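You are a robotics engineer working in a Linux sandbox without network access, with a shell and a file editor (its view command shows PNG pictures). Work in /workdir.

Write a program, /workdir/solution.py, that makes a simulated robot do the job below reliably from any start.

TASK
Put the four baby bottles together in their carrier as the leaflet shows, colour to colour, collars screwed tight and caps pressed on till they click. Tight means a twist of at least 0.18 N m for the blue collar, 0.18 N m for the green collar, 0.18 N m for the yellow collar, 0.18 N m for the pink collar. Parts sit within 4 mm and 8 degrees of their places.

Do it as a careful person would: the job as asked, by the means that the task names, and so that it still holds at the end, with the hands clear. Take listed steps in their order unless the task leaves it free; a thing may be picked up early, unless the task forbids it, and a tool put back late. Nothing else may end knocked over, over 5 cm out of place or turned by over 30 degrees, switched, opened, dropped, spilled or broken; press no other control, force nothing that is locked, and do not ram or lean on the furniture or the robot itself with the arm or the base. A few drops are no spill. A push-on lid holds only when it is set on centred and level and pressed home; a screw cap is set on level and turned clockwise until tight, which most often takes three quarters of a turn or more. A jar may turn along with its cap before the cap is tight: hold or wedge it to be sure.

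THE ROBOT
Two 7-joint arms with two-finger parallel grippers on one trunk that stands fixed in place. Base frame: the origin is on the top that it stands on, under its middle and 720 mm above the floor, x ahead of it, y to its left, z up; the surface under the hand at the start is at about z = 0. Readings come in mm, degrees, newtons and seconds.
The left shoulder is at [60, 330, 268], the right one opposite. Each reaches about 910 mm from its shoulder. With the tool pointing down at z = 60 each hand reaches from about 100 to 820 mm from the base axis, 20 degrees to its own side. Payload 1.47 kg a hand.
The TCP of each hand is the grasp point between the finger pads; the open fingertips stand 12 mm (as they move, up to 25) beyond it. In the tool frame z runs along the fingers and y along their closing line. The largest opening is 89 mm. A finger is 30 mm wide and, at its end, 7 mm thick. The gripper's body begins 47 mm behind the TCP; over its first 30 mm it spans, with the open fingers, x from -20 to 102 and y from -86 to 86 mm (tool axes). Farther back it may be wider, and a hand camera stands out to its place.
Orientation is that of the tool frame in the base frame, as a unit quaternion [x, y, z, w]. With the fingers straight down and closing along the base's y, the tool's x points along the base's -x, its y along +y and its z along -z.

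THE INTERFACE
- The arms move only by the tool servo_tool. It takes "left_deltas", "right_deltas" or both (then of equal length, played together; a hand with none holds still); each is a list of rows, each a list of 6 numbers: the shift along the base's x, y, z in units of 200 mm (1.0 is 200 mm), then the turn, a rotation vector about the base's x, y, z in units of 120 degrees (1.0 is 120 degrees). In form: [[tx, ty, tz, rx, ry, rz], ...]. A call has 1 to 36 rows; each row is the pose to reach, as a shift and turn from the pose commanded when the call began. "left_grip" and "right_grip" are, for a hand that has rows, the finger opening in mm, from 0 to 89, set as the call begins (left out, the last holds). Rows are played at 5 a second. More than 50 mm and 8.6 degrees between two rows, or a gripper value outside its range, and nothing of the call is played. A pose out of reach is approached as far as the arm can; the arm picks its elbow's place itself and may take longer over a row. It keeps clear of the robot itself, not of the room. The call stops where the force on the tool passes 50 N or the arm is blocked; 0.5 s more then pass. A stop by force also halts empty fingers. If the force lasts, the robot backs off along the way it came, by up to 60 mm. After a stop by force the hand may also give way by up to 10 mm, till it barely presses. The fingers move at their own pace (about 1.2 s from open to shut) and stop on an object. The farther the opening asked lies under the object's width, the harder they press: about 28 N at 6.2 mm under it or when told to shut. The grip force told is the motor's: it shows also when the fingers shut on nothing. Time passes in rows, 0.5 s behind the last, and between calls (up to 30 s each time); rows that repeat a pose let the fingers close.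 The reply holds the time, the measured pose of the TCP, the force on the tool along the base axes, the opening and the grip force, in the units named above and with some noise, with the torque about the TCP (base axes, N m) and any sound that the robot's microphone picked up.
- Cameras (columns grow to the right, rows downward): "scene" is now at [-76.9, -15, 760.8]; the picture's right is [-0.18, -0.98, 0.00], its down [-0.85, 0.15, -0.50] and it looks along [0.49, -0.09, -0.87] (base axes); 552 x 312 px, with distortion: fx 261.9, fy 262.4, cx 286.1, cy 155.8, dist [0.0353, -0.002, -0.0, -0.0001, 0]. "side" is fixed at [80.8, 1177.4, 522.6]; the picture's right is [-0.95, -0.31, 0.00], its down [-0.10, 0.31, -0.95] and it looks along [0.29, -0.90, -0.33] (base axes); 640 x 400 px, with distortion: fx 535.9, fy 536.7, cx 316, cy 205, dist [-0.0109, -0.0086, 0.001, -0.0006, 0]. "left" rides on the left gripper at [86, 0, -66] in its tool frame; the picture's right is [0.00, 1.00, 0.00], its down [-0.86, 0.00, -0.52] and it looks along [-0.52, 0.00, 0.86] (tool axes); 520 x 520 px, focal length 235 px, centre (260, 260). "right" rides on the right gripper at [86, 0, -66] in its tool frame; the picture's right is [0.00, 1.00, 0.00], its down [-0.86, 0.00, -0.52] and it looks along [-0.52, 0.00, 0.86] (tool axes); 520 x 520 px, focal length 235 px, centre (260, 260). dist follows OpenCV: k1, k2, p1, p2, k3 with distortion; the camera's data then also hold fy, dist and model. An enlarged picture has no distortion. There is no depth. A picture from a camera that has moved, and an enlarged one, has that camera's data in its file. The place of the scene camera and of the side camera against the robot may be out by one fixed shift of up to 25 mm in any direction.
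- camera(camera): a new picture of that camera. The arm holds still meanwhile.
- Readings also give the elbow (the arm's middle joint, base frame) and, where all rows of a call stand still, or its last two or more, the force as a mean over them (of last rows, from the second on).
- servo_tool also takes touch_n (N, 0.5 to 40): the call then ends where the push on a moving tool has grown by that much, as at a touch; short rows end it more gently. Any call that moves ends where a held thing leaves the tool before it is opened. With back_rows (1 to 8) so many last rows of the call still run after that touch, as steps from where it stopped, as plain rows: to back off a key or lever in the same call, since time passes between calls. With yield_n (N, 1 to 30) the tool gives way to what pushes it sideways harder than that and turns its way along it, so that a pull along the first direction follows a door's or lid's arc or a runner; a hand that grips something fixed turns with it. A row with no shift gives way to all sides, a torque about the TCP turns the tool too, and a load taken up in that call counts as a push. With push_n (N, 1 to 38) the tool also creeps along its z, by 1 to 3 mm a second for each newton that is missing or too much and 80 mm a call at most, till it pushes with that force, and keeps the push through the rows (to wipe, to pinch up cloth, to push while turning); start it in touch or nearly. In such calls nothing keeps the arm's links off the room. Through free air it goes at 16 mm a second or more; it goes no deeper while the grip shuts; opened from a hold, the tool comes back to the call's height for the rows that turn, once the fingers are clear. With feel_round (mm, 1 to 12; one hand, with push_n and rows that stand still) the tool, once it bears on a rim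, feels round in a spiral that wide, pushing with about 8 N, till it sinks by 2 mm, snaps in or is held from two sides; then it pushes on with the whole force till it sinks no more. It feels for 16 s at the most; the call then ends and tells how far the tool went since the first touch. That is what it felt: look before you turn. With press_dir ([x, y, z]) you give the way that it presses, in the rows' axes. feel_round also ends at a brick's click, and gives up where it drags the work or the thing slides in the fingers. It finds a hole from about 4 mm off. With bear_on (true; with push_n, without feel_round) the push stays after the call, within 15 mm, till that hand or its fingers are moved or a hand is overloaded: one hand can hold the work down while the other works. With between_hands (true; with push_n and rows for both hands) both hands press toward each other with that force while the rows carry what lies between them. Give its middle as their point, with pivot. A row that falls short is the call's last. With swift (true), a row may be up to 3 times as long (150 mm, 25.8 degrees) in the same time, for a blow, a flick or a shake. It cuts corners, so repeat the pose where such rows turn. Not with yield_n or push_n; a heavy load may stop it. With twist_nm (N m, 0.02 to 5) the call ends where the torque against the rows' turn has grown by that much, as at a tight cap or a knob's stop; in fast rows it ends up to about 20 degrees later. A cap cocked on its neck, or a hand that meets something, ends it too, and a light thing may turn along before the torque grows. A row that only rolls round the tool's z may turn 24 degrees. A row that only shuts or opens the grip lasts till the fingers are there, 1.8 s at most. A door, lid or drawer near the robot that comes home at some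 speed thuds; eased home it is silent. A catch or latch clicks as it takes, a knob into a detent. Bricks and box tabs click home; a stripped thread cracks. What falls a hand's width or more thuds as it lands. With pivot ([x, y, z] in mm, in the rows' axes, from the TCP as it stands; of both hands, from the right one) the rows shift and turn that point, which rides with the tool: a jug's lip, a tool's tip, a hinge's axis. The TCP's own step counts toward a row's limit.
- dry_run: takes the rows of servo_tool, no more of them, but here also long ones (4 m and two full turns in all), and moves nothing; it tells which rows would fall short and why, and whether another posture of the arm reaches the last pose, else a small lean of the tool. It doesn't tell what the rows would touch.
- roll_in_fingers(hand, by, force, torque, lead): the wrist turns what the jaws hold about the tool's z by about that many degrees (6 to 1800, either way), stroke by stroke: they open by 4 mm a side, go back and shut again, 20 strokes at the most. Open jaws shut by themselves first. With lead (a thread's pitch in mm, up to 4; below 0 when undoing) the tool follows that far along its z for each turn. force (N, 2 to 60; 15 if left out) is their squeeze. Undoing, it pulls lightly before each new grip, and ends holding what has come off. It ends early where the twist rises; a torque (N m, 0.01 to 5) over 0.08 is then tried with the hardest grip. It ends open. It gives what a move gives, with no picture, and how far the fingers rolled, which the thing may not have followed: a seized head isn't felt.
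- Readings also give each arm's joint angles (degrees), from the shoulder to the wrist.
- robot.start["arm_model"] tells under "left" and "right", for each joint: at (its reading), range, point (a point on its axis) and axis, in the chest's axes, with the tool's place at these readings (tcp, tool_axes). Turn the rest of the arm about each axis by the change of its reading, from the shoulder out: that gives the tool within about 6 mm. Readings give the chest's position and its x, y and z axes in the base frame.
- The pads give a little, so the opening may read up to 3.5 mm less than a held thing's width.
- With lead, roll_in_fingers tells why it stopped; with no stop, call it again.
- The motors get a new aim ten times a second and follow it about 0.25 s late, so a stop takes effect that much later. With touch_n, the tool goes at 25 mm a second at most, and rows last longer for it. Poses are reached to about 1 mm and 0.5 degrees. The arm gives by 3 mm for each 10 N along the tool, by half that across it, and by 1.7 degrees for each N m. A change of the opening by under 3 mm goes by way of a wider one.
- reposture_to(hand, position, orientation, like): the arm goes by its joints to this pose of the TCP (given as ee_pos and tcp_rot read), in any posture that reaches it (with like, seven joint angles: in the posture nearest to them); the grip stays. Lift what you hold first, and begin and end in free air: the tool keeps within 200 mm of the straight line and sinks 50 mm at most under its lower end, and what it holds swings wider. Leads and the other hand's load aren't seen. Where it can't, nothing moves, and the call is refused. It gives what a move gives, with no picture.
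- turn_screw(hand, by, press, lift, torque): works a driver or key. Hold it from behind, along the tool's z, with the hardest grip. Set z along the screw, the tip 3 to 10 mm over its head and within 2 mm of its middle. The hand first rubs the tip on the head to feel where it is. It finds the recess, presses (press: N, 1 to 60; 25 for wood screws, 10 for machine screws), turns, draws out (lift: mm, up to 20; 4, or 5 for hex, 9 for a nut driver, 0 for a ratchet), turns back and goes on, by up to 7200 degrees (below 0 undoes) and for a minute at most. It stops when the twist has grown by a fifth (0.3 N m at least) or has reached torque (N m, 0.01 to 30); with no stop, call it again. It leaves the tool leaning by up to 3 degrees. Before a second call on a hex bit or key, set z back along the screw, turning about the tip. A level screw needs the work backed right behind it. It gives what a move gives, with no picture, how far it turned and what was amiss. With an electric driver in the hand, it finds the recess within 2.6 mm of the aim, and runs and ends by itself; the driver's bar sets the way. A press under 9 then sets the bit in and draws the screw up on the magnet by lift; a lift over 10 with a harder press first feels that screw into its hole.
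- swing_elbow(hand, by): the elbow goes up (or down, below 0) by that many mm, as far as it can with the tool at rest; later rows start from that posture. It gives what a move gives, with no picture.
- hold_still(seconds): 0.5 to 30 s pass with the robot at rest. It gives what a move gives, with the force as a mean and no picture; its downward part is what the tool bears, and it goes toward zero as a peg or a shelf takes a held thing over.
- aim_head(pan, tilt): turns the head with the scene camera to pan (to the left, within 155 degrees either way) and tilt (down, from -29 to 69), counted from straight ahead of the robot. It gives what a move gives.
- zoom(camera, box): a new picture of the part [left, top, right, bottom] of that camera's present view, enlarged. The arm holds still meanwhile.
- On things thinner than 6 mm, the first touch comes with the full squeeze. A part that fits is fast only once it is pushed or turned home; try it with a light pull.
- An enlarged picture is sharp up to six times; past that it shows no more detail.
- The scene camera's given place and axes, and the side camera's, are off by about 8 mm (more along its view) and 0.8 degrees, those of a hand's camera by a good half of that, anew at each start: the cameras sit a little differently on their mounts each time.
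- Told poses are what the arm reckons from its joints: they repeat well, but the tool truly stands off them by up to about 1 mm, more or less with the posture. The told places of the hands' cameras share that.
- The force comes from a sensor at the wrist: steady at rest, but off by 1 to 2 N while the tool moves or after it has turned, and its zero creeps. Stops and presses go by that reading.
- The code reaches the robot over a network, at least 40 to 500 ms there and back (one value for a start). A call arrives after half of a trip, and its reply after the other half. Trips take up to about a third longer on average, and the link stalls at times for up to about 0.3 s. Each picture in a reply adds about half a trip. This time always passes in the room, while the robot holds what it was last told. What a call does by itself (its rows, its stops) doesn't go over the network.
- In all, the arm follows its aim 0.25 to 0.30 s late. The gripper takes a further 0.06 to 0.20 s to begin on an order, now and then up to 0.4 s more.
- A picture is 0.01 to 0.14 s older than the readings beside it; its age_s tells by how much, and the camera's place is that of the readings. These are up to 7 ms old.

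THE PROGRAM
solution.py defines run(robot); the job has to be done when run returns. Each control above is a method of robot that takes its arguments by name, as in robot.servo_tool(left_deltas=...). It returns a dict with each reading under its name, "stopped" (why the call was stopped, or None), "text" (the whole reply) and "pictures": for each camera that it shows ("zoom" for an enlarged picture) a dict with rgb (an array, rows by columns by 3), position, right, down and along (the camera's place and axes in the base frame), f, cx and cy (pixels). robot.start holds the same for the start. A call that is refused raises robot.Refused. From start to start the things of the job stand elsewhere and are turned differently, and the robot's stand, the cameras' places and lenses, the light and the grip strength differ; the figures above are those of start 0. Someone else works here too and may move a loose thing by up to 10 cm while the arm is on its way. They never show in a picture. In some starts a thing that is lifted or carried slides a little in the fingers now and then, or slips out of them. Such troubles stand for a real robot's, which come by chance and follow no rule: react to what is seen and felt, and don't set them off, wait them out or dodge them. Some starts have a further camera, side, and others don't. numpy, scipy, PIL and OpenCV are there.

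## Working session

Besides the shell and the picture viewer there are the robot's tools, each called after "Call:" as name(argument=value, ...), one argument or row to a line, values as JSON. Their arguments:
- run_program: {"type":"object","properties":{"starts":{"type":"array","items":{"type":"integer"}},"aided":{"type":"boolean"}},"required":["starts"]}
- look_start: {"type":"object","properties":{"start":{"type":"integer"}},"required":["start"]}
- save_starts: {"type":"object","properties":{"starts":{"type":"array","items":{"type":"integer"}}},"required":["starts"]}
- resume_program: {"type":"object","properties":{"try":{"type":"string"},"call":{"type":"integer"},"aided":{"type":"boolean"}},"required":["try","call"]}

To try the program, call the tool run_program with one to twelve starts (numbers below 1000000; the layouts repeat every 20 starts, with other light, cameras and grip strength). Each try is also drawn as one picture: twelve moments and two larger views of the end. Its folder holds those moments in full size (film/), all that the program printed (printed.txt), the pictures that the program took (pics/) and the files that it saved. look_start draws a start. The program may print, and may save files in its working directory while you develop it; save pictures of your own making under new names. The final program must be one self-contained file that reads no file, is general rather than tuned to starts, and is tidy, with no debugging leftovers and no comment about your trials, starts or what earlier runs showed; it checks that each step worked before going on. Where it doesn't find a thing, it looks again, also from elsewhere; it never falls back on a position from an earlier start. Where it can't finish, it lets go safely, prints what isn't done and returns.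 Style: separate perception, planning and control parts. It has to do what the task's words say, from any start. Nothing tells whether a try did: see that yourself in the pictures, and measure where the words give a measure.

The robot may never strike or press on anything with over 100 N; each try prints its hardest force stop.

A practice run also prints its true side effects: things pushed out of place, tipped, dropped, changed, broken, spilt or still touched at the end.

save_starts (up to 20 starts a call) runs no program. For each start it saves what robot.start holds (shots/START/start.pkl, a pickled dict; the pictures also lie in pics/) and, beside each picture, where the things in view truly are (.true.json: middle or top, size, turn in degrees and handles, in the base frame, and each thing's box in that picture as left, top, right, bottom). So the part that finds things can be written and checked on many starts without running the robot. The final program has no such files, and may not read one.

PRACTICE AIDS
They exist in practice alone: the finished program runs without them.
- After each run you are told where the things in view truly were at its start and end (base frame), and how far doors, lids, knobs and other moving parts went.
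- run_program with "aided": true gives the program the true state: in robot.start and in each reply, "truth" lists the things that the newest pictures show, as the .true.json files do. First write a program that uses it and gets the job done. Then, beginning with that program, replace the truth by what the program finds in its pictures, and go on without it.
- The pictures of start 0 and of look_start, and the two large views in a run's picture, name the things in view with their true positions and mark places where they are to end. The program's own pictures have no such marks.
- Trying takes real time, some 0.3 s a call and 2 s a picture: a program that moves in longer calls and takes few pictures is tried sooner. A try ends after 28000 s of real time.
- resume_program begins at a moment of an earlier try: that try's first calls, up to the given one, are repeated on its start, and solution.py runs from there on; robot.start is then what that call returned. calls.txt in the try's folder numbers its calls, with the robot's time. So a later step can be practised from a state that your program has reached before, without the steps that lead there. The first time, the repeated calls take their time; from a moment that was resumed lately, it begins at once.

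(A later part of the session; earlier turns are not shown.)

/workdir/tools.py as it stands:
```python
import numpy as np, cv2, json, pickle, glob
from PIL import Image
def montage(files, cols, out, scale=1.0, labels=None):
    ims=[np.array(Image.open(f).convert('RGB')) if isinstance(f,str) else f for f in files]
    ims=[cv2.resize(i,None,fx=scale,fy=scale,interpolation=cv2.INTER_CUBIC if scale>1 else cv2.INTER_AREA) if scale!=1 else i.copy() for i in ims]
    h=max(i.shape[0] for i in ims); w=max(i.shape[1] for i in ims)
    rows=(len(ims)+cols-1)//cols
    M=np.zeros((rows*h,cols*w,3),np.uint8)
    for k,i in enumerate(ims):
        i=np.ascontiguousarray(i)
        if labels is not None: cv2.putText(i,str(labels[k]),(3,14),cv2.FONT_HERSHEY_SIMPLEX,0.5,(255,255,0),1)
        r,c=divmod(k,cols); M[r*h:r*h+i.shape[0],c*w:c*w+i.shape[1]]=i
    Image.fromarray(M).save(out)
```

View /workdir/view/scene0.png

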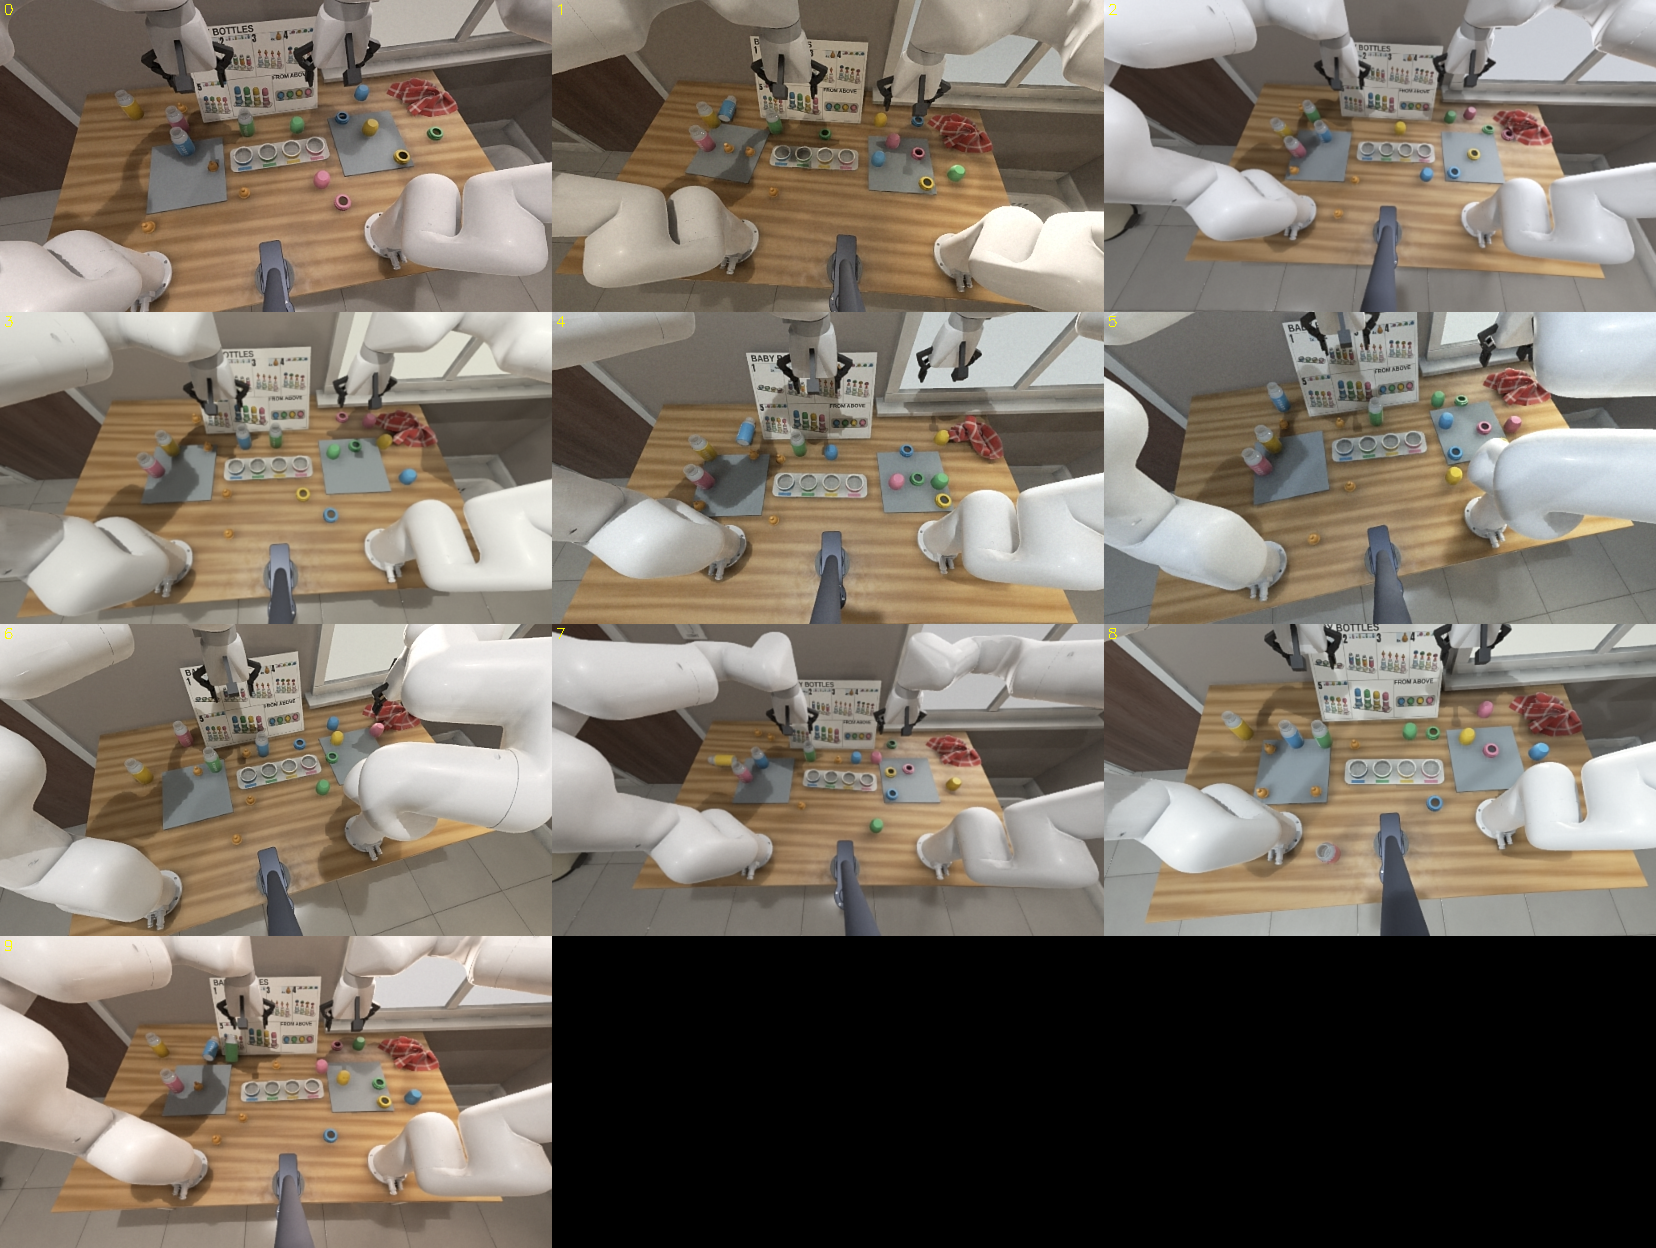

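View /workdir/view/scene10.png

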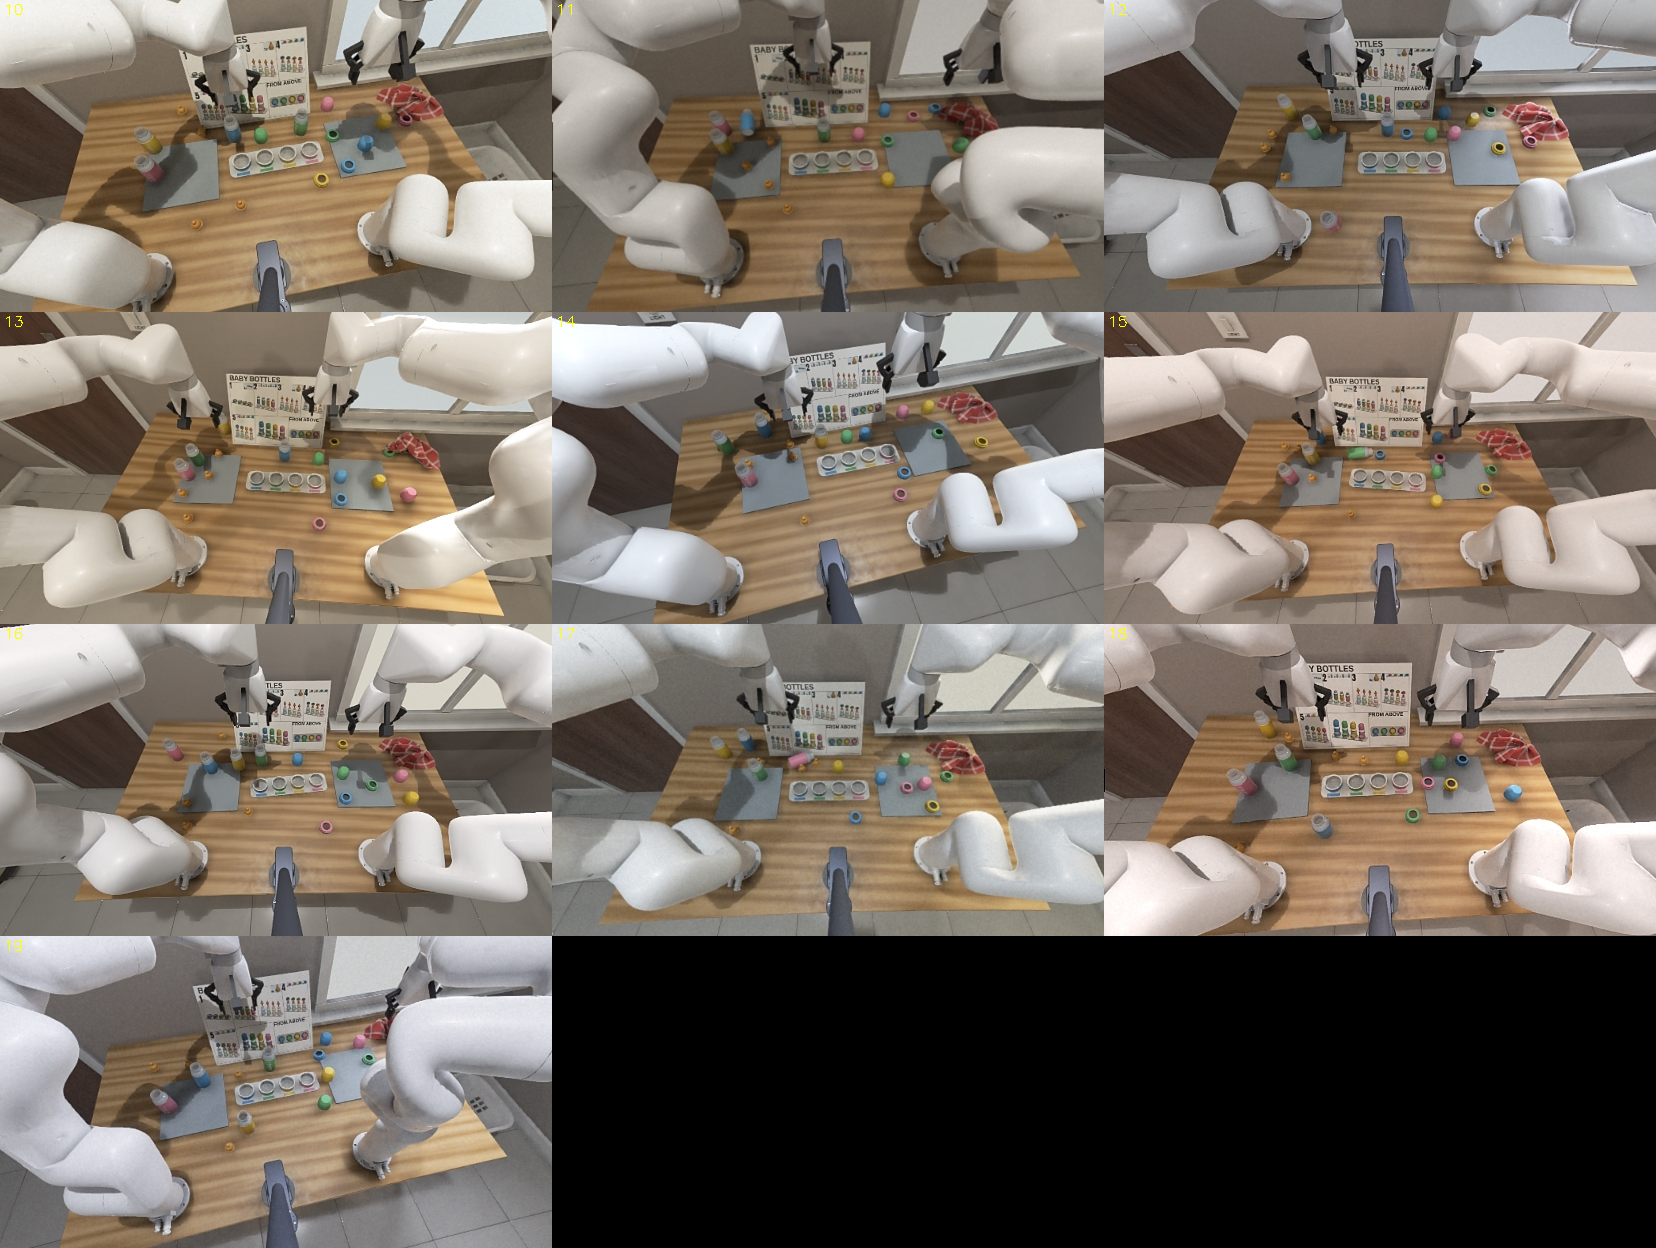

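```bash
cd /workdir; python3 -c "
from tools import *
import collections
R=collections.defaultdict(list)
for i in range(20):
    th=json.load(open(f'shots/{i}/pics/000_scene.true.json'))['things']
    T={}
    for c in ['scene','left','right','side']:
        for t in json.load(open(f'shots/{i}/pics/000_{c}.true.json'))['things']: T[(t['name'],tuple(t['centre']))]=t
    for t in T.values():
        R[t['name'].split()[-1]].append(t['centre'])
        if t['tilt']!=0 or t['foot_top_z'][0] not in (0,8): print(i,t['name'],t['centre'],t['yaw'],t['tilt'],t['foot_top_z'])
for k,v in R.items():
    v=np.array(v); print(k,len(v),v.min(0),v.max(0))
import matplotlib
"; python3 -c "import numba" ; pip list 2>/dev/null
```

```text
1 blue baby bottle [574.0, 514.0, 25.0] -90.0 90 [-9.0, 60.0]
2 green collar [453.0, -433.0, 14.0] 14.0 12 [-1.0, 30.0]
3 yellow bottle cap [456.0, -430.0, 27.0] 2.0 11 [0.0, 54.0]
4 blue baby bottle [483.0, 328.0, 26.0] -96.0 90 [-10.0, 62.0]
4 yellow bottle cap [441.0, -429.0, 24.0] 72.0 2 [0.0, 47.0]
5 green collar [504.0, -403.0, 14.0] -14.0 12 [-1.0, 30.0]
7 yellow baby bottle [460.0, 560.0, 25.0] 177.0 90 [-6.0, 56.0]
9 blue baby bottle [567.0, 325.0, 25.0] -97.0 90 [-9.0, 60.0]
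9 green baby bottle [536.0, 228.0, 56.0] 50.0 45 [-9.0, 120.0]
10 rubber teat [527.0, 182.0, 18.0] -92.0 85 [-4.0, 41.0]
10 pink collar [443.0, -584.0, 11.0] 85.0 2 [0.0, 22.0]
11 blue baby bottle [571.0, 314.0, 25.0] 98.0 90 [-11.0, 61.0]
11 yellow bottle cap [275.0, -204.0, 27.0] 25.0 12 [-2.0, 57.0]
13 green collar [535.0, -447.0, 13.0] -136.0 8 [0.0, 26.0]
15 green baby bottle [493.0, 100.0, 26.0] 4.0 90 [-9.0, 60.0]
15 green collar [381.0, -480.0, 14.0] -174.0 10 [0.0, 28.0]
15 yellow bottle cap [241.0, -209.0, 27.0] 1.0 10 [-2.0, 55.0]
17 pink baby bottle [468.0, 151.0, 26.0] 25.0 90 [-5.0, 56.0]
17 green bottle cap [460.0, -303.0, 27.0] 104.0 11 [-1.0, 55.0]
19 blue collar [486.0, -276.0, 15.0] -23.0 13 [-2.0, 31.0]
19 pink bottle cap [509.0, -464.0, 27.0] 67.0 11 [-1.0, 56.0]
carrier 20 [ 239. -185.   15.] [376. 130.  15.]
bottle 80 [ -14. -180.   25.] [635. 560.  63.]
teat 80 [ 60. -11.  18.] [645. 509.  30.]
collar 79 [ 119. -696.   10.] [601. 100.  18.]
cap 61 [ 151. -563.   23.] [597.   1.  31.]Traceback (most recent call last):
  File "<string>", line 15, in <module>
    import matplotlib
ModuleNotFoundError: No module named 'matplotlib'
Traceback (most recent call last):
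  File "<string>", line 1, in <module>
    import numba
ModuleNotFoundError: No module named 'numba'
```

```bash
cd /workdir; cat > solution.py <<'E'
import numpy as np, time
from scipy.spatial.transform import Rotation as Rot
def run(robot):
    st=dict(robot.start)
    def down(yaw=0): return Rot.from_euler('z',yaw,degrees=True)*Rot.from_quat([0,1,0,0])
    def move(h,p,R,**kw):
        p0=np.array(st[h+'_ee_pos']); R0=Rot.from_quat(st[h+'_tcp_rot'])
        d=np.array(p)-p0; rv=(R*R0.inv()).as_rotvec(degrees=True)
        n=int(max(1,np.ceil(max(np.linalg.norm(d)/35,np.linalg.norm(rv)/7))))
        rows=[list(d*(i+1)/n/200)+list(rv*(i+1)/n/120) for i in range(n)]
        t=time.time()
        r=robot.servo_tool(**{h+'_deltas':rows},**kw); st.update(r)
        print('move',h,p,time.time()-t,list(r['pictures']) if 'pictures' in r else None); print(r['text'])
        return r
    move('left',[380,400,350],down())
    move('right',[380,-400,350],down())
    r=robot.aim_head(pan=0,tilt=42); print(r['text'], list(r.get('pictures',{})))
    r=robot.camera(camera='scene'); print(r['text'])
    r=robot.zoom(camera='scene',box=[220,100,360,220]); print(r['text'])
    r=robot.zoom(camera='scene',box=[230,110,300,170])
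    # leaflet
    move('left',[400,0,300],Rot.from_euler('y',-25,degrees=True)*down())
    r=robot.camera(camera='left')
    r=robot.zoom(camera='left',box=[110,110,410,410])
    for b in ([150,170,270,290],[250,170,370,290],[150,260,270,380],[250,260,370,380]):
        r=robot.zoom(camera='left',box=b)
    print({k:(v if k!='rgb' else v.shape) for k,v in r['pictures']['zoom'].items()})
    move('left',[420,0,130],Rot.from_euler('y',15,degrees=True)*down())
    r=robot.camera(camera='left')
    r=robot.zoom(camera='left',box=[160,160,360,360])
    print([t['name'] for t in r.get('truth',[])])
    print(r.get('truth'))
E
```

```text
(no output)
```

Call:
run_program(
  starts=[0],
  aided=true,
)

```text
start 0: the program ran to its end; ended at 12 s after 16 calls; force stops 0; side effects: none; picture: runs/002_start0/film.png
truly, at the start (base frame, mm): bottle carrier middle [370.0, -70.0, 15.0], turned -90.0 degrees; blue baby bottle middle [433.0, 233.0, 63.0], turned -89.0 degrees; rubber teat middle [249.0, 60.0, 22.0], turned 76.0 degrees; green baby bottle middle [481.0, 27.0, 55.0], turned -108.0 degrees; rubber teat middle [351.0, 149.0, 30.0], turned 91.0 degrees; yellow baby bottle middle [618.0, 416.0, 55.0], turned -140.0 degrees; rubber teat middle [613.0, 254.0, 22.0], turned 170.0 degrees; pink baby bottle middle [526.0, 253.0, 55.0], turned 10.0 degrees; rubber teat middle [190.0, 335.0, 22.0], turned -169.0 degrees; blue collar middle [476.0, -314.0, 18.0], turned -9.0 degrees; blue bottle cap middle [578.0, -418.0, 23.0], turned -44.0 degrees; green collar middle [363.0, -617.0, 10.0], turned -90.0 degrees; green bottle cap middle [470.0, -147.0, 23.0], turned -23.0 degrees; yellow collar middle [289.0, -463.0, 18.0], turned 90.0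 degrees; yellow bottle cap middle [413.0, -395.0, 31.0], turned -31.0 degrees; pink collar middle [172.0, -232.0, 10.0], turned 49.0 degrees
truly, at the end (base frame, mm): bottle carrier middle [370.0, -70.0, 15.0], turned -90.0 degrees; blue baby bottle middle [433.0, 233.0, 63.0], turned -89.0 degrees; rubber teat middle [249.0, 60.0, 22.0], turned 76.0 degrees; green baby bottle middle [481.0, 27.0, 55.0], turned -108.0 degrees; rubber teat middle [351.0, 149.0, 30.0], turned 91.0 degrees; yellow baby bottle middle [618.0, 416.0, 55.0], turned -140.0 degrees; rubber teat middle [613.0, 254.0, 22.0], turned 170.0 degrees; pink baby bottle middle [526.0, 253.0, 55.0], turned 10.0 degrees; rubber teat middle [190.0, 335.0, 22.0], turned -169.0 degrees; blue collar middle [476.0, -314.0, 18.0], turned -9.0 degrees; blue bottle cap middle [578.0, -418.0, 23.0], turned -44.0 degrees; green collar middle [363.0, -617.0, 10.0], turned -90.0 degrees; green bottle cap middle [470.0, -147.0, 23.0], turned -23.0 degrees; yellow collar middle [289.0, -463.0, 18.0], turned 90.0 degrees; yellow bottle cap middle [413.0, -395.0, 31.0], turned -31.0 degrees; pink collar middle [172.0, -232.0, 10.0], turned 49.0 degrees
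tle', 'rubber teat', 'green baby bottle', 'rubber teat', 'yellow baby bottle', 'rubber teat', 'pink baby bottle', 'rubber teat', 'blue collar', 'blue bottle cap', 'green collar', 'green bottle cap', 'yellow collar', 'yellow bottle cap', 'pink collar']
[{'name': 'bottle carrier', 'centre': [370.0, -70.0, 15.0], 'size': [330.0, 90.0, 30.0], 'yaw': -90.0, 'tilt': 0, 'foot_top_z': [0.0, 30.0]}, {'name': 'blue baby bottle', 'centre': [433.0, 233.0, 63.0], 'size': [51.0, 51.0, 110.0], 'yaw': -89.0, 'tilt': 0, 'foot_top_z': [8.0, 118.0]}, {'name': 'rubber teat', 'centre': [249.0, 60.0, 22.0], 'size': [35.0, 35.0, 44.0], 'yaw': 76.0, 'tilt': 0, 'foot_top_z': [0.0, 44.0]}, {'name': 'green baby bottle', 'centre': [481.0, 27.0, 55.0], 'size': [51.0, 51.0, 110.0], 'yaw': -108.0, 'tilt': 0, 'foot_top_z': [0.0, 110.0]}, {'name': 'rubber teat', 'centre': [351.0, 149.0, 30.0], 'size': [35.0, 35.0, 44.0], 'yaw': 91.0, 'tilt': 0, 'foot_top_z': [8.0, 52.0]}, {'name': 'yellow baby bottle', 'centre': [618.0, 416.0, 55.0], 'size': [51.0, 51.0, 110.0], 'yaw': -140.0, 'tilt': 0, 'foot_top_z': [0.0, 110.0]}, {'name': 'rubber teat', 'centre': [613.0, 254.0, 22.0], 'size': [35.0, 35.0, 44.0], 'yaw': 170.0, 'tilt': 0, 'foot_top_z': [0.0, 44.0]}, {'name': 'pink baby bottle', 'centre': [526.0, 253.0, 55.0], 'size': [51.0, 51.0, 110.0], 'yaw': 10.0, 'tilt': 0, 'foot_top_z': [0.0, 110.0]}, {'name': 'rubber teat', 'centre': [190.0, 335.0, 22.0], 'size': [35.0, 35.0, 44.0], 'yaw': -169.0, 'tilt': 0, 'foot_top_z': [0.0, 44.0]}, {'name': 'blue collar', 'centre': [476.0, -314.0, 18.0], 'size': [50.0, 50.0, 19.0], 'yaw': -9.0, 'tilt': 0, 'foot_top_z': [8.0, 27.0]}, {'name': 'blue bottle cap', 'centre': [578.0, -418.0, 23.0], 'size': [50.0, 50.0, 46.0], 'yaw': -44.0, 'tilt': 0, 'foot_top_z': [0.0, 46.0]}, {'name':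 'green collar', 'centre': [363.0, -617.0, 10.0], 'size': [50.0, 50.0, 19.0], 'yaw': -90.0, 'tilt': 0, 'foot_top_z': [0.0, 19.0]}, {'name': 'green bottle cap', 'centre': [470.0, -147.0, 23.0], 'size': [50.0, 50.0, 46.0], 'yaw': -23.0, 'tilt': 0, 'foot_top_z': [0.0, 46.0]}, {'name': 'yellow collar', 'centre': [289.0, -463.0, 18.0], 'size': [50.0, 50.0, 19.0], 'yaw': 90.0, 'tilt': 0, 'foot_top_z': [8.0, 27.0]}, {'name': 'yellow bottle cap', 'centre': [413.0, -395.0, 31.0], 'size': [50.0, 50.0, 46.0], 'yaw': -31.0, 'tilt': 0, 'foot_top_z': [8.0, 54.0]}, {'name': 'pink collar', 'centre': [172.0, -232.0, 10.0], 'size': [50.0, 50.0, 19.0], 'yaw': 49.0, 'tilt': 0, 'foot_top_z': [0.0, 19.0]}]
```

```bash
cd /workdir; ls -R runs/002_start0 | head -70; head -c 5000 runs/002_start0/printed.txt; cat runs/002_start0/calls.txt | cut -c1-200
```

```text
runs/002_start0:
calls.txt
film
film.png
pics
printed.txt
solution.py

runs/002_start0/film:
00_0s.png
01_0s.png
02_6s.png
03_6s.png
04_6s.png
05_6s.png
06_6s.png
07_12s.png
08_12s.png
09_12s.png
10_12s.png
11_12s.png

runs/002_start0/pics:
000_left.json
000_left.png
000_right.json
000_right.png
000_scene.json
000_scene.png
000_side.json
000_side.png
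005_scene.json
005_scene.png
006_zoom.json
006_zoom.png
007_zoom.json
007_zoom.png
009_left.json
009_left.png
010_zoom.json
010_zoom.png
011_zoom.json
011_zoom.png
012_zoom.json
012_zoom.png
013_zoom.json
013_zoom.png
014_zoom.json
014_zoom.png
017_left.json
017_left.png
018_zoom.json
018_zoom.png
move left [380, 400, 350] 2.9254794120788574 []
clock: 2.4
left_ee_pos: [380.0, 400.2, 350.1]
left_tcp_rot: [0.001, 1.0, -0.002, 0.0]
left_contact_force: [-0.2, 0.0, -0.2]
left_moment: [0.0, -0.02, 0.01]
left_gripper_width: 88.8
left_gripper_force: 0.1
left_joint angles: [36.7, -37.6, -33.9, 123.1, -19.7, 89.5, -171.2]
left_elbow: [-38.0, 440.0, 526.9]
right_ee_pos: [344.6, -185.5, 356.7]
right_tcp_rot: [0.0, 1.0, 0.0, 0.0]
right_contact_force: [-0.2, 0.0, 0.3]
right_moment: [0.0, -0.02, -0.01]
right_gripper_width: 88.8
right_gripper_force: 0.0
right_joint angles: [61.6, -34.5, -24.2, 123.5, -13.4, 88.6, -138.3]
right_elbow: [19.1, -450.8, 537.0]
left joints allow a turn about the tool's z of: [60.0, -360.0]
chest position: [0.0, 0.2, 268.1]
chest axes: [[1.0, 0.0001, 0.0], [-0.0001, 1.0, 0.0], [0.0, 0.0, 1.0]]
head pan, tilt: [-10.2, 60.0]
move right [380, -400, 350] 2.186800479888916 []
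clock: 4.4
left_ee_pos: [380.0, 400.1, 350.1]
left_tcp_rot: [0.001, 1.0, 0.0, 0.0]
left_contact_force: [0.0, 0.1, -0.6]
left_moment: [-0.01, 0.01, 0.0]
left_gripper_width: 88.8
left_gripper_force: 0.1
left_joint angles: [36.6, -37.5, -33.7, 123.1, -19.7, 89.5, -171.2]
left_elbow: [-37.9, 438.8, 527.1]
right_ee_pos: [379.9, -400.5, 350.3]
right_tcp_rot: [0.0, 1.0, 0.001, 0.0]
right_contact_force: [-0.2, -0.2, 0.3]
right_moment: [0.02, -0.02, -0.01]
right_gripper_width: 88.8
right_gripper_force: 0.0
right_joint angles: [53.0, -45.7, -41.7, 122.0, -28.4, 94.8, -161.5]
right_elbow: [-22.1, -496.9, 501.0]
right joints allow a turn about the tool's z of: [360.0, -60.0]
chest position: [0.0, 0.2, 268.1]
chest axes: [[1.0, 0.0, 0.0], [0.0, 1.0, 0.0], [0.0, 0.0, 1.0]]
head pan, tilt: [-10.2, 60.0]
clock: 5.7
left_ee_pos: [380.0, 400.1, 350.1]
left_tcp_rot: [0.001, 1.0, 0.0, 0.0]
left_contact_force: [0.0, 0.0, -0.4]
left_moment: [0.0, 0.0, 0.0]
left_gripper_width: 88.8
left_gripper_force: 0.1
left_joint angles: [36.6, -37.5, -33.7, 123.1, -19.7, 89.5, -171.2]
left_elbow: [-37.9, 438.8, 527.1]
right_ee_pos: [380.1, -399.8, 350.3]
right_tcp_rot: [0.0, 1.0, -0.001, 0.0]
right_contact_force: [-0.3, -0.1, 0.3]
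right_moment: [0.01, -0.04, 0.0]
right_gripper_width: 88.8
right_gripper_force: 0.0
right_joint angles: [53.0, -45.6, -41.5, 122.0, -28.4, 94.8, -161.3]
right_elbow: [-22.0, -496.1, 500.9]
chest position: [0.0, 0.2, 268.1]
chest axes: [[1.0, 0.0, 0.0], [0.0, 1.0, 0.0], [0.0, 0.0, 1.0]]
head pan, tilt: [0.0, 41.9] []
taken
2.63 times; it has an f, cx and cy of its own
move left [400, 0, 300] 3.2158963680267334 []
clock: 9.1
left_ee_pos: [399.8, -0.7, 299.6]
left_tcp_rot: [-0.002, 0.977, -0.001, 0.214]
left_contact_force: [-0.3, 0.4, -0.5]
left_moment: [-0.05, -0.04, -0.02]
left_gripper_width: 88.8
left_gripper_force: 0.2
left_joint angles: [50.6, -12.7, 1.2, 124.6, -23.4, 54.5, -116.5]
left_elbow: [51.0, 340.0, 565.1]
right_ee_pos: [380.1, -399.8, 350.4]
right_tcp_rot: [0.0, 1.0, -0.001, 0.0]
right_contact_force: [-0.4, -0.2, -0.1]
right_moment: [0.03, -0.05, 0.0]
right_gripper_width: 88.8
right_gripper_force: 0.0
right_joint angles: [53.0, -45.6, -41.5, 122.0, -28.4, 94.8, -161.3]
right_elbow: [-22.0, -496.1, 500.9]
left joints allow a turn about the tool's z of: [60.0, -300.0]
chest position: [0.0, 0.2, 268.1]
chest axes: [[1.0, -0.0001, 0.0], [0.0001, 1.0, 0.0], [0.0, 0.0, 1.0]]
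head pan, tilt: [0.0, 41.9]
{'position': array([2.937e+02, 1.000e-01, 3.246e+02]), 'right': array([-0.0033,  1.    , -0.004 ]), 'down': array([0.5606, 0.0052, 0.8281]), 'along': array([ 8.281e-01,  5.000e-04, -5.606e-01]), 'f': 1019.5, 'cx': 43.3, 'cy': 0.0, 'age_s': 0.046, 'rgb': (520, 520, 3)}
move left [420, 0, 130] 2.090160608291626 []
clock: 11.8
left_ee_pos: [420.5, 0.5, 129.8]
left_tcp_rot: [-0.001, 0.992, 0.001, -0.129]
left_contact_force: [-0.3, 0.1, -0.3]
left_moment: [-0.02, -0.04, -0.01]
left_gripper_width: 88.8
left_gripper_force: 0.0
left_joint angles: [42.8, 18.6, -4.8, 108.4, 11.6, 65.3, -147.7]
left_elbow: [168.0, 235.9, 529.0]
right_ee_pos: [380.1, -400.1, 350.3]
right_tcp_rot: [0.0, 1.0, -0.001, 0.0]
right_contact_force: [-0.3, 0.0, 0.2]
right_moment: [-0.01, -0.04, 0.0]
right_gripper_width: 88.8
right_gripper_force: 0.2
right_joint angles: [53.0, -45.7, -41.5, 122.0, -28.5, 94.8, -161.4]
right_elbow: [-22.0, -496.1, 500.9]
left joints allow a turn about the tool's z of: [30.0, -350.0]
chest position: [0.0, 0.2, 268.1]
chest axes: [[1.0, 0.0, 0.0], [0.0, 1.0, 0.0], [0.0, 0.0, 1.0]]
head pan, tilt: [0.0, 41.9]
['bottle carrier', 'blue baby bottle', 'rubber teat', 'green baby bottle', 'rubber teat', 'yellow baby bottle', 'rubber teat', 'pink baby bottle', 'rubber teat', 'blue collar', 'blue bottle cap', 'green collar', 'green bottle cap', 'yellow collar', 'yellow bottle cap', 'pink collar']
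[{'name': 'bottle carrier', 'centre': [370.0, -70.0, 15.0], 'size': [330.0, 90.0, 30.0], 'yaw': -90.0, 'tilt': 0, 'foot_top_z': [0.0, 30.0]}, {'name': 'blue baby bottle', 'centre': [433.0, 233.0, 63.0], 'size': [51.0, 51.0, 110.0], 'yaw': -89.0, 'tilt'1 2.4 s servo_tool
2 4.4 s servo_tool
3 5.7 s aim_head
4 5.8 s camera
5 5.9 s zoom
6 6.0 s zoom
7 9.1 s servo_tool
8 9.2 s camera
9 9.3 s zoom
10 9.4 s zoom
11 9.5 s zoom
12 9.7 s zoom
13 9.8 s zoom
14 11.8 s servo_tool
15 11.9 s camera
16 12.0 s zoom
```

```bash
cd /workdir; python3 -c "
from tools import *
P='runs/002_start0/pics/'
ims=[np.array(Image.open(P+f'{i:03d}_zoom.png').convert('RGB'))[::-1,::-1] for i in (14,13,12,11)]
montage(ims,2,'view/a.png',1.3)
montage([P+'005_scene.png',P+'006_zoom.png',P+'009_left.png',P+'010_zoom.png',P+'017_left.png',P+'018_zoom.png'],3,'view/b.png')
"
```

```text
(no output)
```

View /workdir/view/a.png

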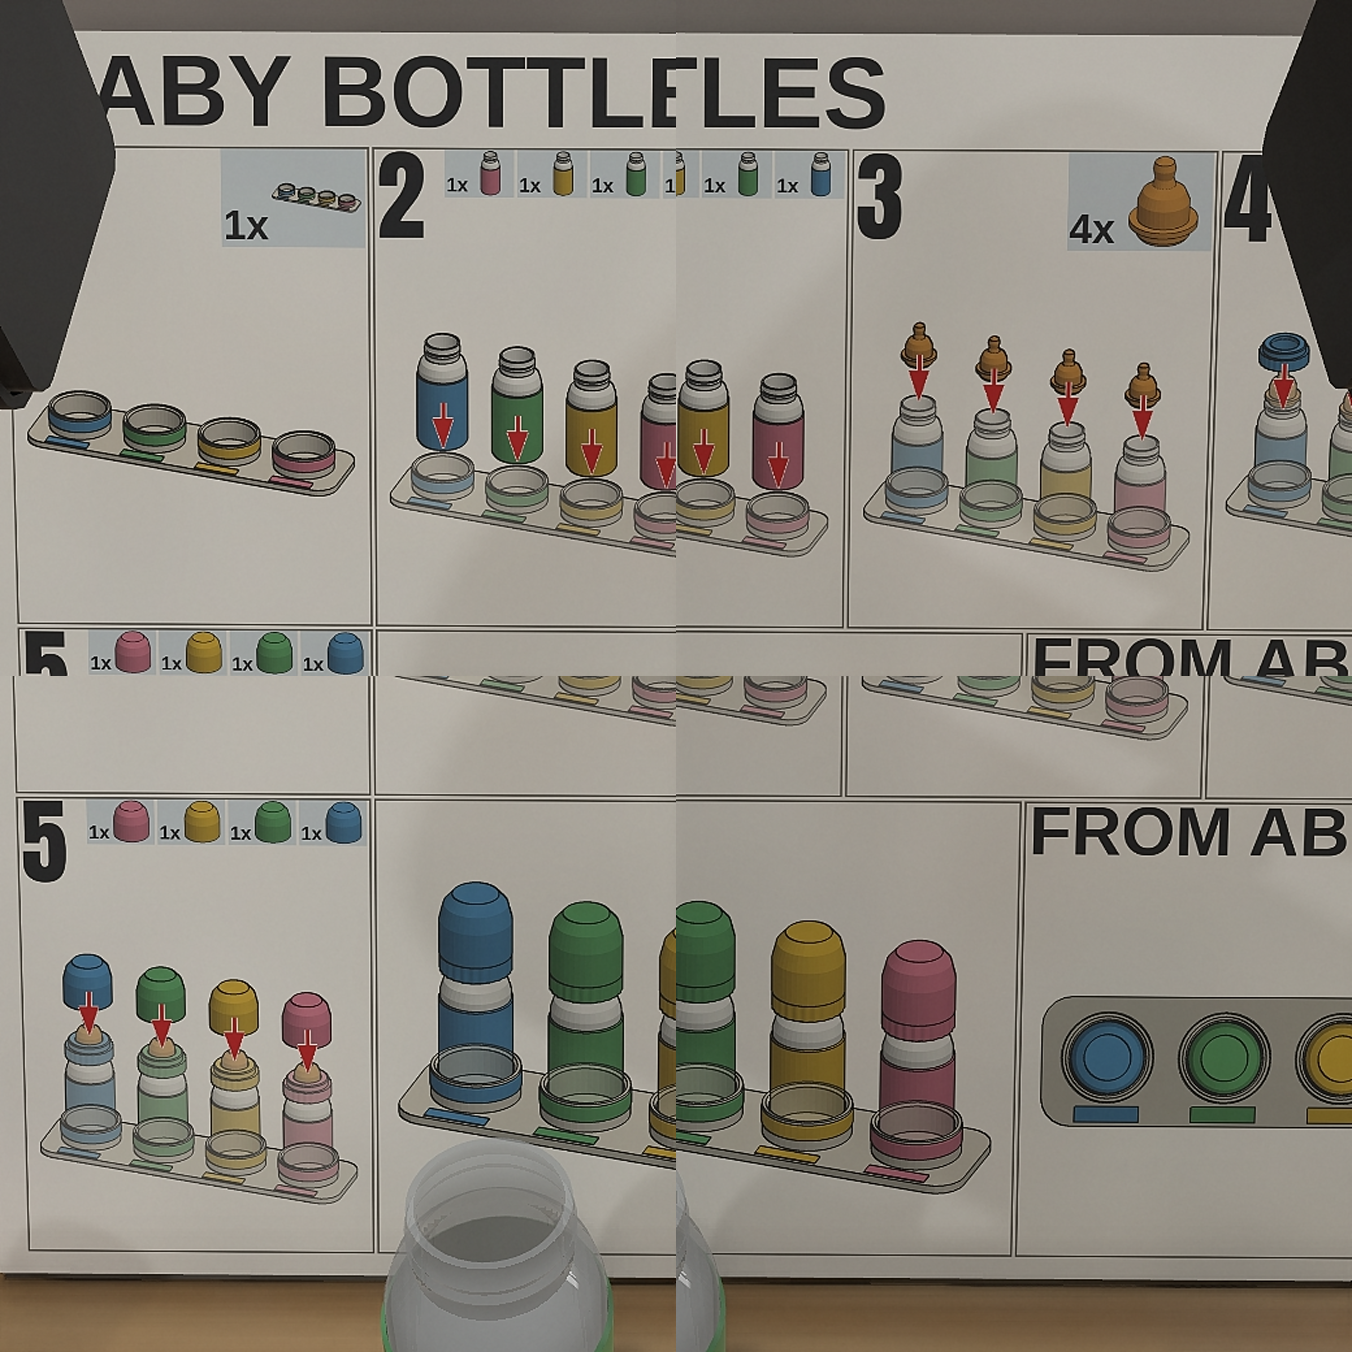

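View /workdir/view/b.png

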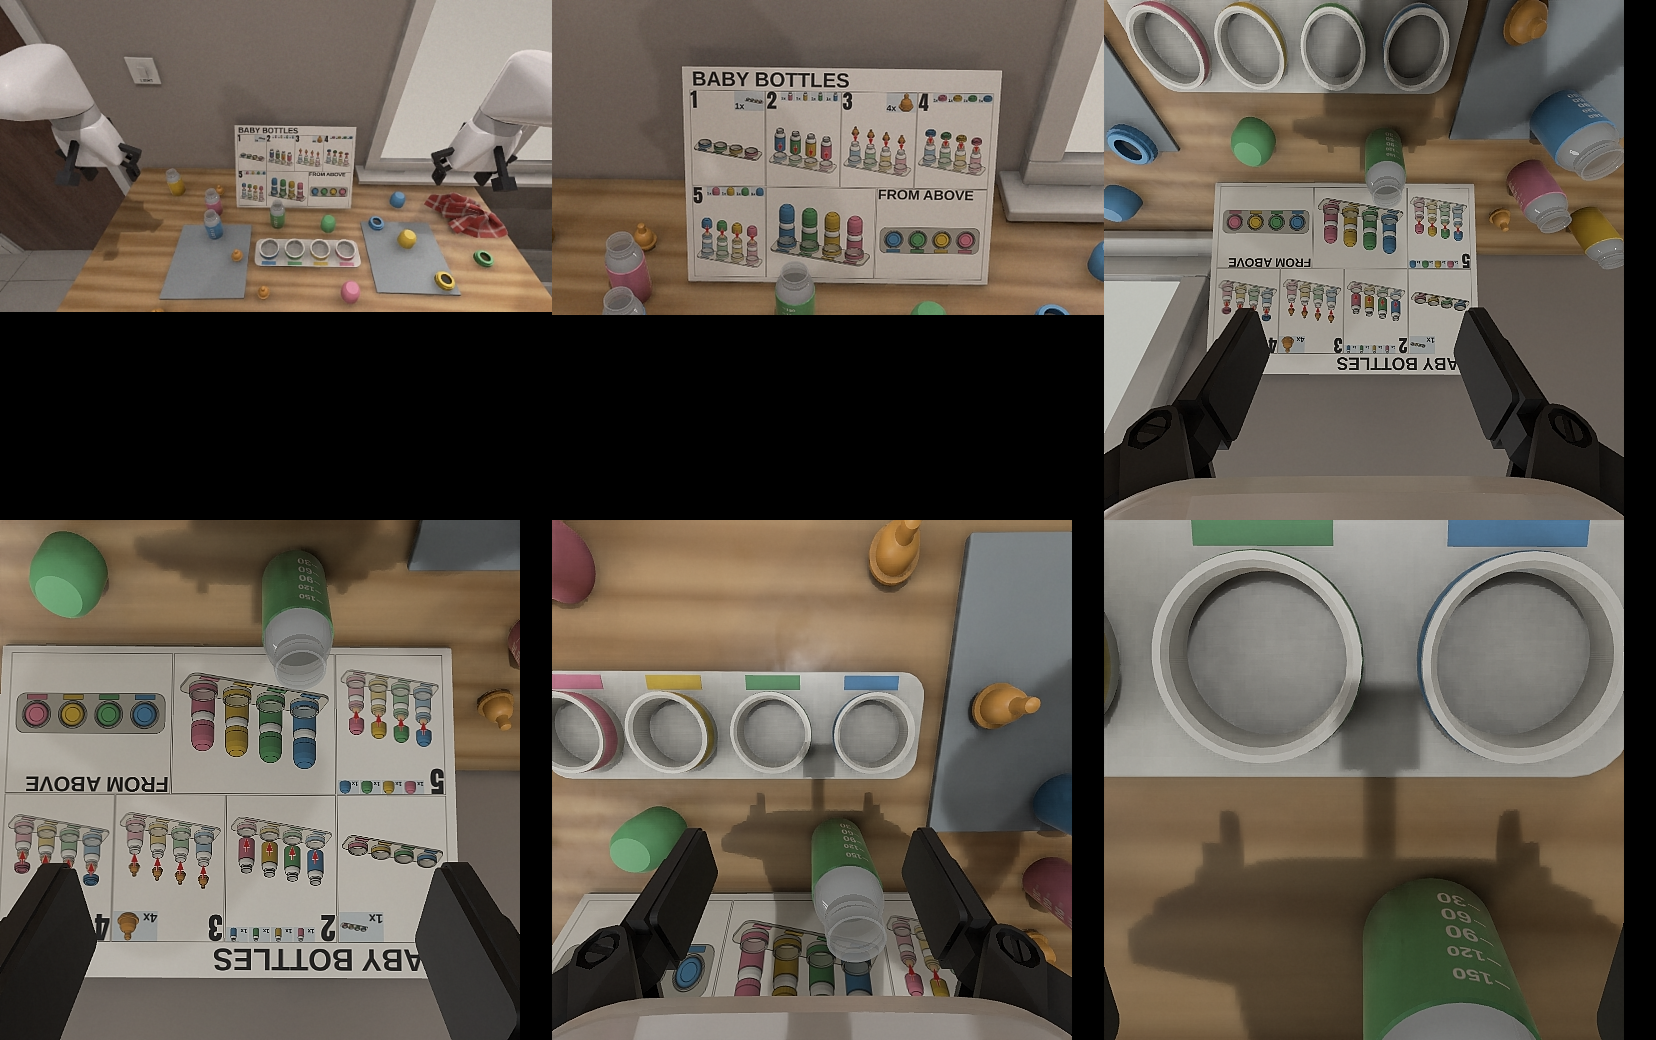

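```bash
cd /workdir; mkdir -p exp; cat > exp/lib.py <<'E'
import numpy as np, time, pickle
from scipy.spatial.transform import Rotation as Rot
np.set_printoptions(precision=2,suppress=True,linewidth=200)
def down(yaw=0): return Rot.from_euler('z',yaw,degrees=True)*Rot.from_quat([0,1,0,0])
def RY(a): return Rot.from_euler('y',a,degrees=True)
def RX(a): return Rot.from_euler('x',a,degrees=True)
def RZ(a): return Rot.from_euler('z',a,degrees=True)
class Ex:
    def __init__(s,robot):
        s.r=robot; s.st=dict(robot.start); s.cmd={}; s.shots=[]
        for h in ('left','right'): s.sync(h)
    def sync(s,h): s.cmd[h]=(np.array(s.st[h+'_ee_pos'],float),Rot.from_quat(s.st[h+'_tcp_rot']))
    def pos(s,h): return np.array(s.st[h+'_ee_pos'],float)
    def show(s,h,tag,r):
        extra=[l for l in r['text'].split('\n') if not l.startswith(('left_','right_','chest','head','clock','left joints','right joints'))]
        print(f"[{s.st.get('clock')}] {tag} {h}",s.st[h+'_ee_pos'],'F',s.st[h+'_contact_force'],'M',s.st[h+'_moment'],'w',s.st[h+'_gripper_width'],s.st[h+'_gripper_force'],'q',np.round(s.st[h+'_joint angles']).astype(int).tolist(),r.get('stopped'),extra)
    def call(s,name,h='left',**kw):
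        r=getattr(s.r,name)(**kw); s.st.update(r); s.show(h,name,r); return r
    def move(s,h,p=None,R=None,grip=None,step=35,rstep=7,hold=0,tag='move',**kw):
        p0,R0=s.cmd[h]
        p=p0 if p is None else np.array(p,float); R=R0 if R is None else R
        d=p-p0; rv=(R*R0.inv()).as_rotvec(degrees=True)
        n=int(max(1,np.ceil(max(np.linalg.norm(d)/step,np.linalg.norm(rv)/rstep))))
        rows=[list(d*(i+1)/n/200)+list(rv*(i+1)/n/120) for i in range(n)]
        rows+=[rows[-1]]*hold
        if grip is not None: kw[h+'_grip']=grip
        r=s.r.servo_tool(**{h+'_deltas':rows},**kw); s.st.update(r)
        if r.get('stopped') or 'push_n' in kw: s.sync(h)
        else: s.cmd[h]=(p,R)
        s.show(h,tag,r); return r
    def rel(s,h,d,**kw): return s.move(h,s.cmd[h][0]+np.array(d,float),**kw)
    def grip(s,h,w): return s.move(h,grip=w,tag='grip')
    def keep(s,cam,r,tag):
        p=dict(r['pictures'].get('zoom') or r['pictures'][cam]); p['cam']=cam; p['tag']=tag
        p['st']={k:v for k,v in s.st.items() if k not in('pictures','text','arm_model')}
        s.shots.append(p); return p
    def shot(s,cam,tag=''):
        r=s.r.camera(camera=cam); s.st.update({k:v for k,v in r.items() if k!='text'}); return s.keep(cam,r,tag)
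    def zoom(s,cam,box,tag=''):
        r=s.r.zoom(camera=cam,box=[float(b) for b in box]); s.st.update({k:v for k,v in r.items() if k!='text'}); return s.keep(cam,r,tag)
    def zoom_at(s,cam,P,half,tag=''):
        p=s.pos(cam); R=Rot.from_quat(s.st[cam+'_tcp_rot'])
        q=R.inv().apply(np.array(P)-p)-np.array([86.4,0,-66.5])
        x,y,z=q[1],q@[-.8557,0,-.5175],q@[-.5175,0,.8557]
        u,v=260+235.3*x/z,260+235.3*y/z; hh=max(235.3*half/z,30)
        u=np.clip(u,hh,520-hh); v=np.clip(v,hh,520-hh)
        return s.zoom(cam,[u-hh,v-hh,u+hh,v+hh],tag)
    def truth(s,name,near=None):
        c=[t for t in s.st['truth'] if name in t['name']]
        if near is not None: c.sort(key=lambda t:np.linalg.norm(np.array(t['centre'])[:2]-near[:2]))
        return c[0]
    def tell(s,*names):
        for t in s.st['truth']:
            if any(n in t['name'] for n in names): print('      ',t['name'],t['centre'],'yaw',t['yaw'],'tilt',t['tilt'],t['foot_top_z'])
    def save(s): pickle.dump(s.shots,open('shots.pkl','wb'))
E
cat > exp/e1.py <<'E'
def run(robot):
    e=Ex(robot)
    try: body(e)
    finally: e.save()
def body(e):
    # calibration views + geometry
    e.move('right',[380,-400,350],down())
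    for yaw in (0,45,90,135,180):
        e.move('left',[370,0,200],down(yaw)); e.rel('left',[0,0,0]); e.shot('left',f'cal{yaw}')
    e.move('left',[370,0,200],down(90)); e.move('left',[400,-30,200],RY(25)*down(0)); e.shot('left','calt')
    e.zoom_at('left',[370,-30,30],55,'well')
    e.move('left',[450,-30,150],RY(31)*down(0)); e.zoom_at('left',[370,-30,30],55,'well')
    e.zoom_at('left',[370,-70,30],180,'well')
    e.move('left',[330,60,200],down(0))
    e.move('left',[249,60,60],down(0),grip=60); e.zoom_at('left',[249,60,22],35,'teat')
    e.move('left',[249,60,36]); e.grip('left',0); e.zoom_at('left',[249,60,22],35,'teat')
    e.move('left',[350,60,260])
    # right hand looks horizontally toward +y
    Rl=RZ(90)*RY(-59)*down(0)
    e.move('right',[350,-200,330],down(90))
    e.move('right',[350,-20,330],Rl)
    e.shot('right','side'); e.zoom_at('right',e.pos('left')-[0,0,14],35,'teat side')
    e.move('right',[350,-200,330],Rl)
    e.move('left',[249,60,60]);e.move('left',[249,60,36.5],step=10); e.grip('left',60); e.move('left',[249,60,200],grip=89)
    e.move('left',[481,27,200]); e.move('left',[481,27,140]); e.zoom_at('left',[481,27,70],70,'bottle')
    e.move('left',[481,27,116]); e.grip('left',0); e.zoom_at('left',[481,27,70],70,'bottle')
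    e.move('left',[481,27,300]); e.move('left',[350,60,300]);
    e.move('right',[350,-40,330],Rl); e.zoom_at('right',e.pos('left')-[0,0,60],65,'bottle side')
    e.zoom_at('right',e.pos('left')-[0,0,90],35,'bottle side')
    e.tell('green baby','teat')
E
cat exp/lib.py exp/e1.py > solution.py
```

```text
(no output)
```

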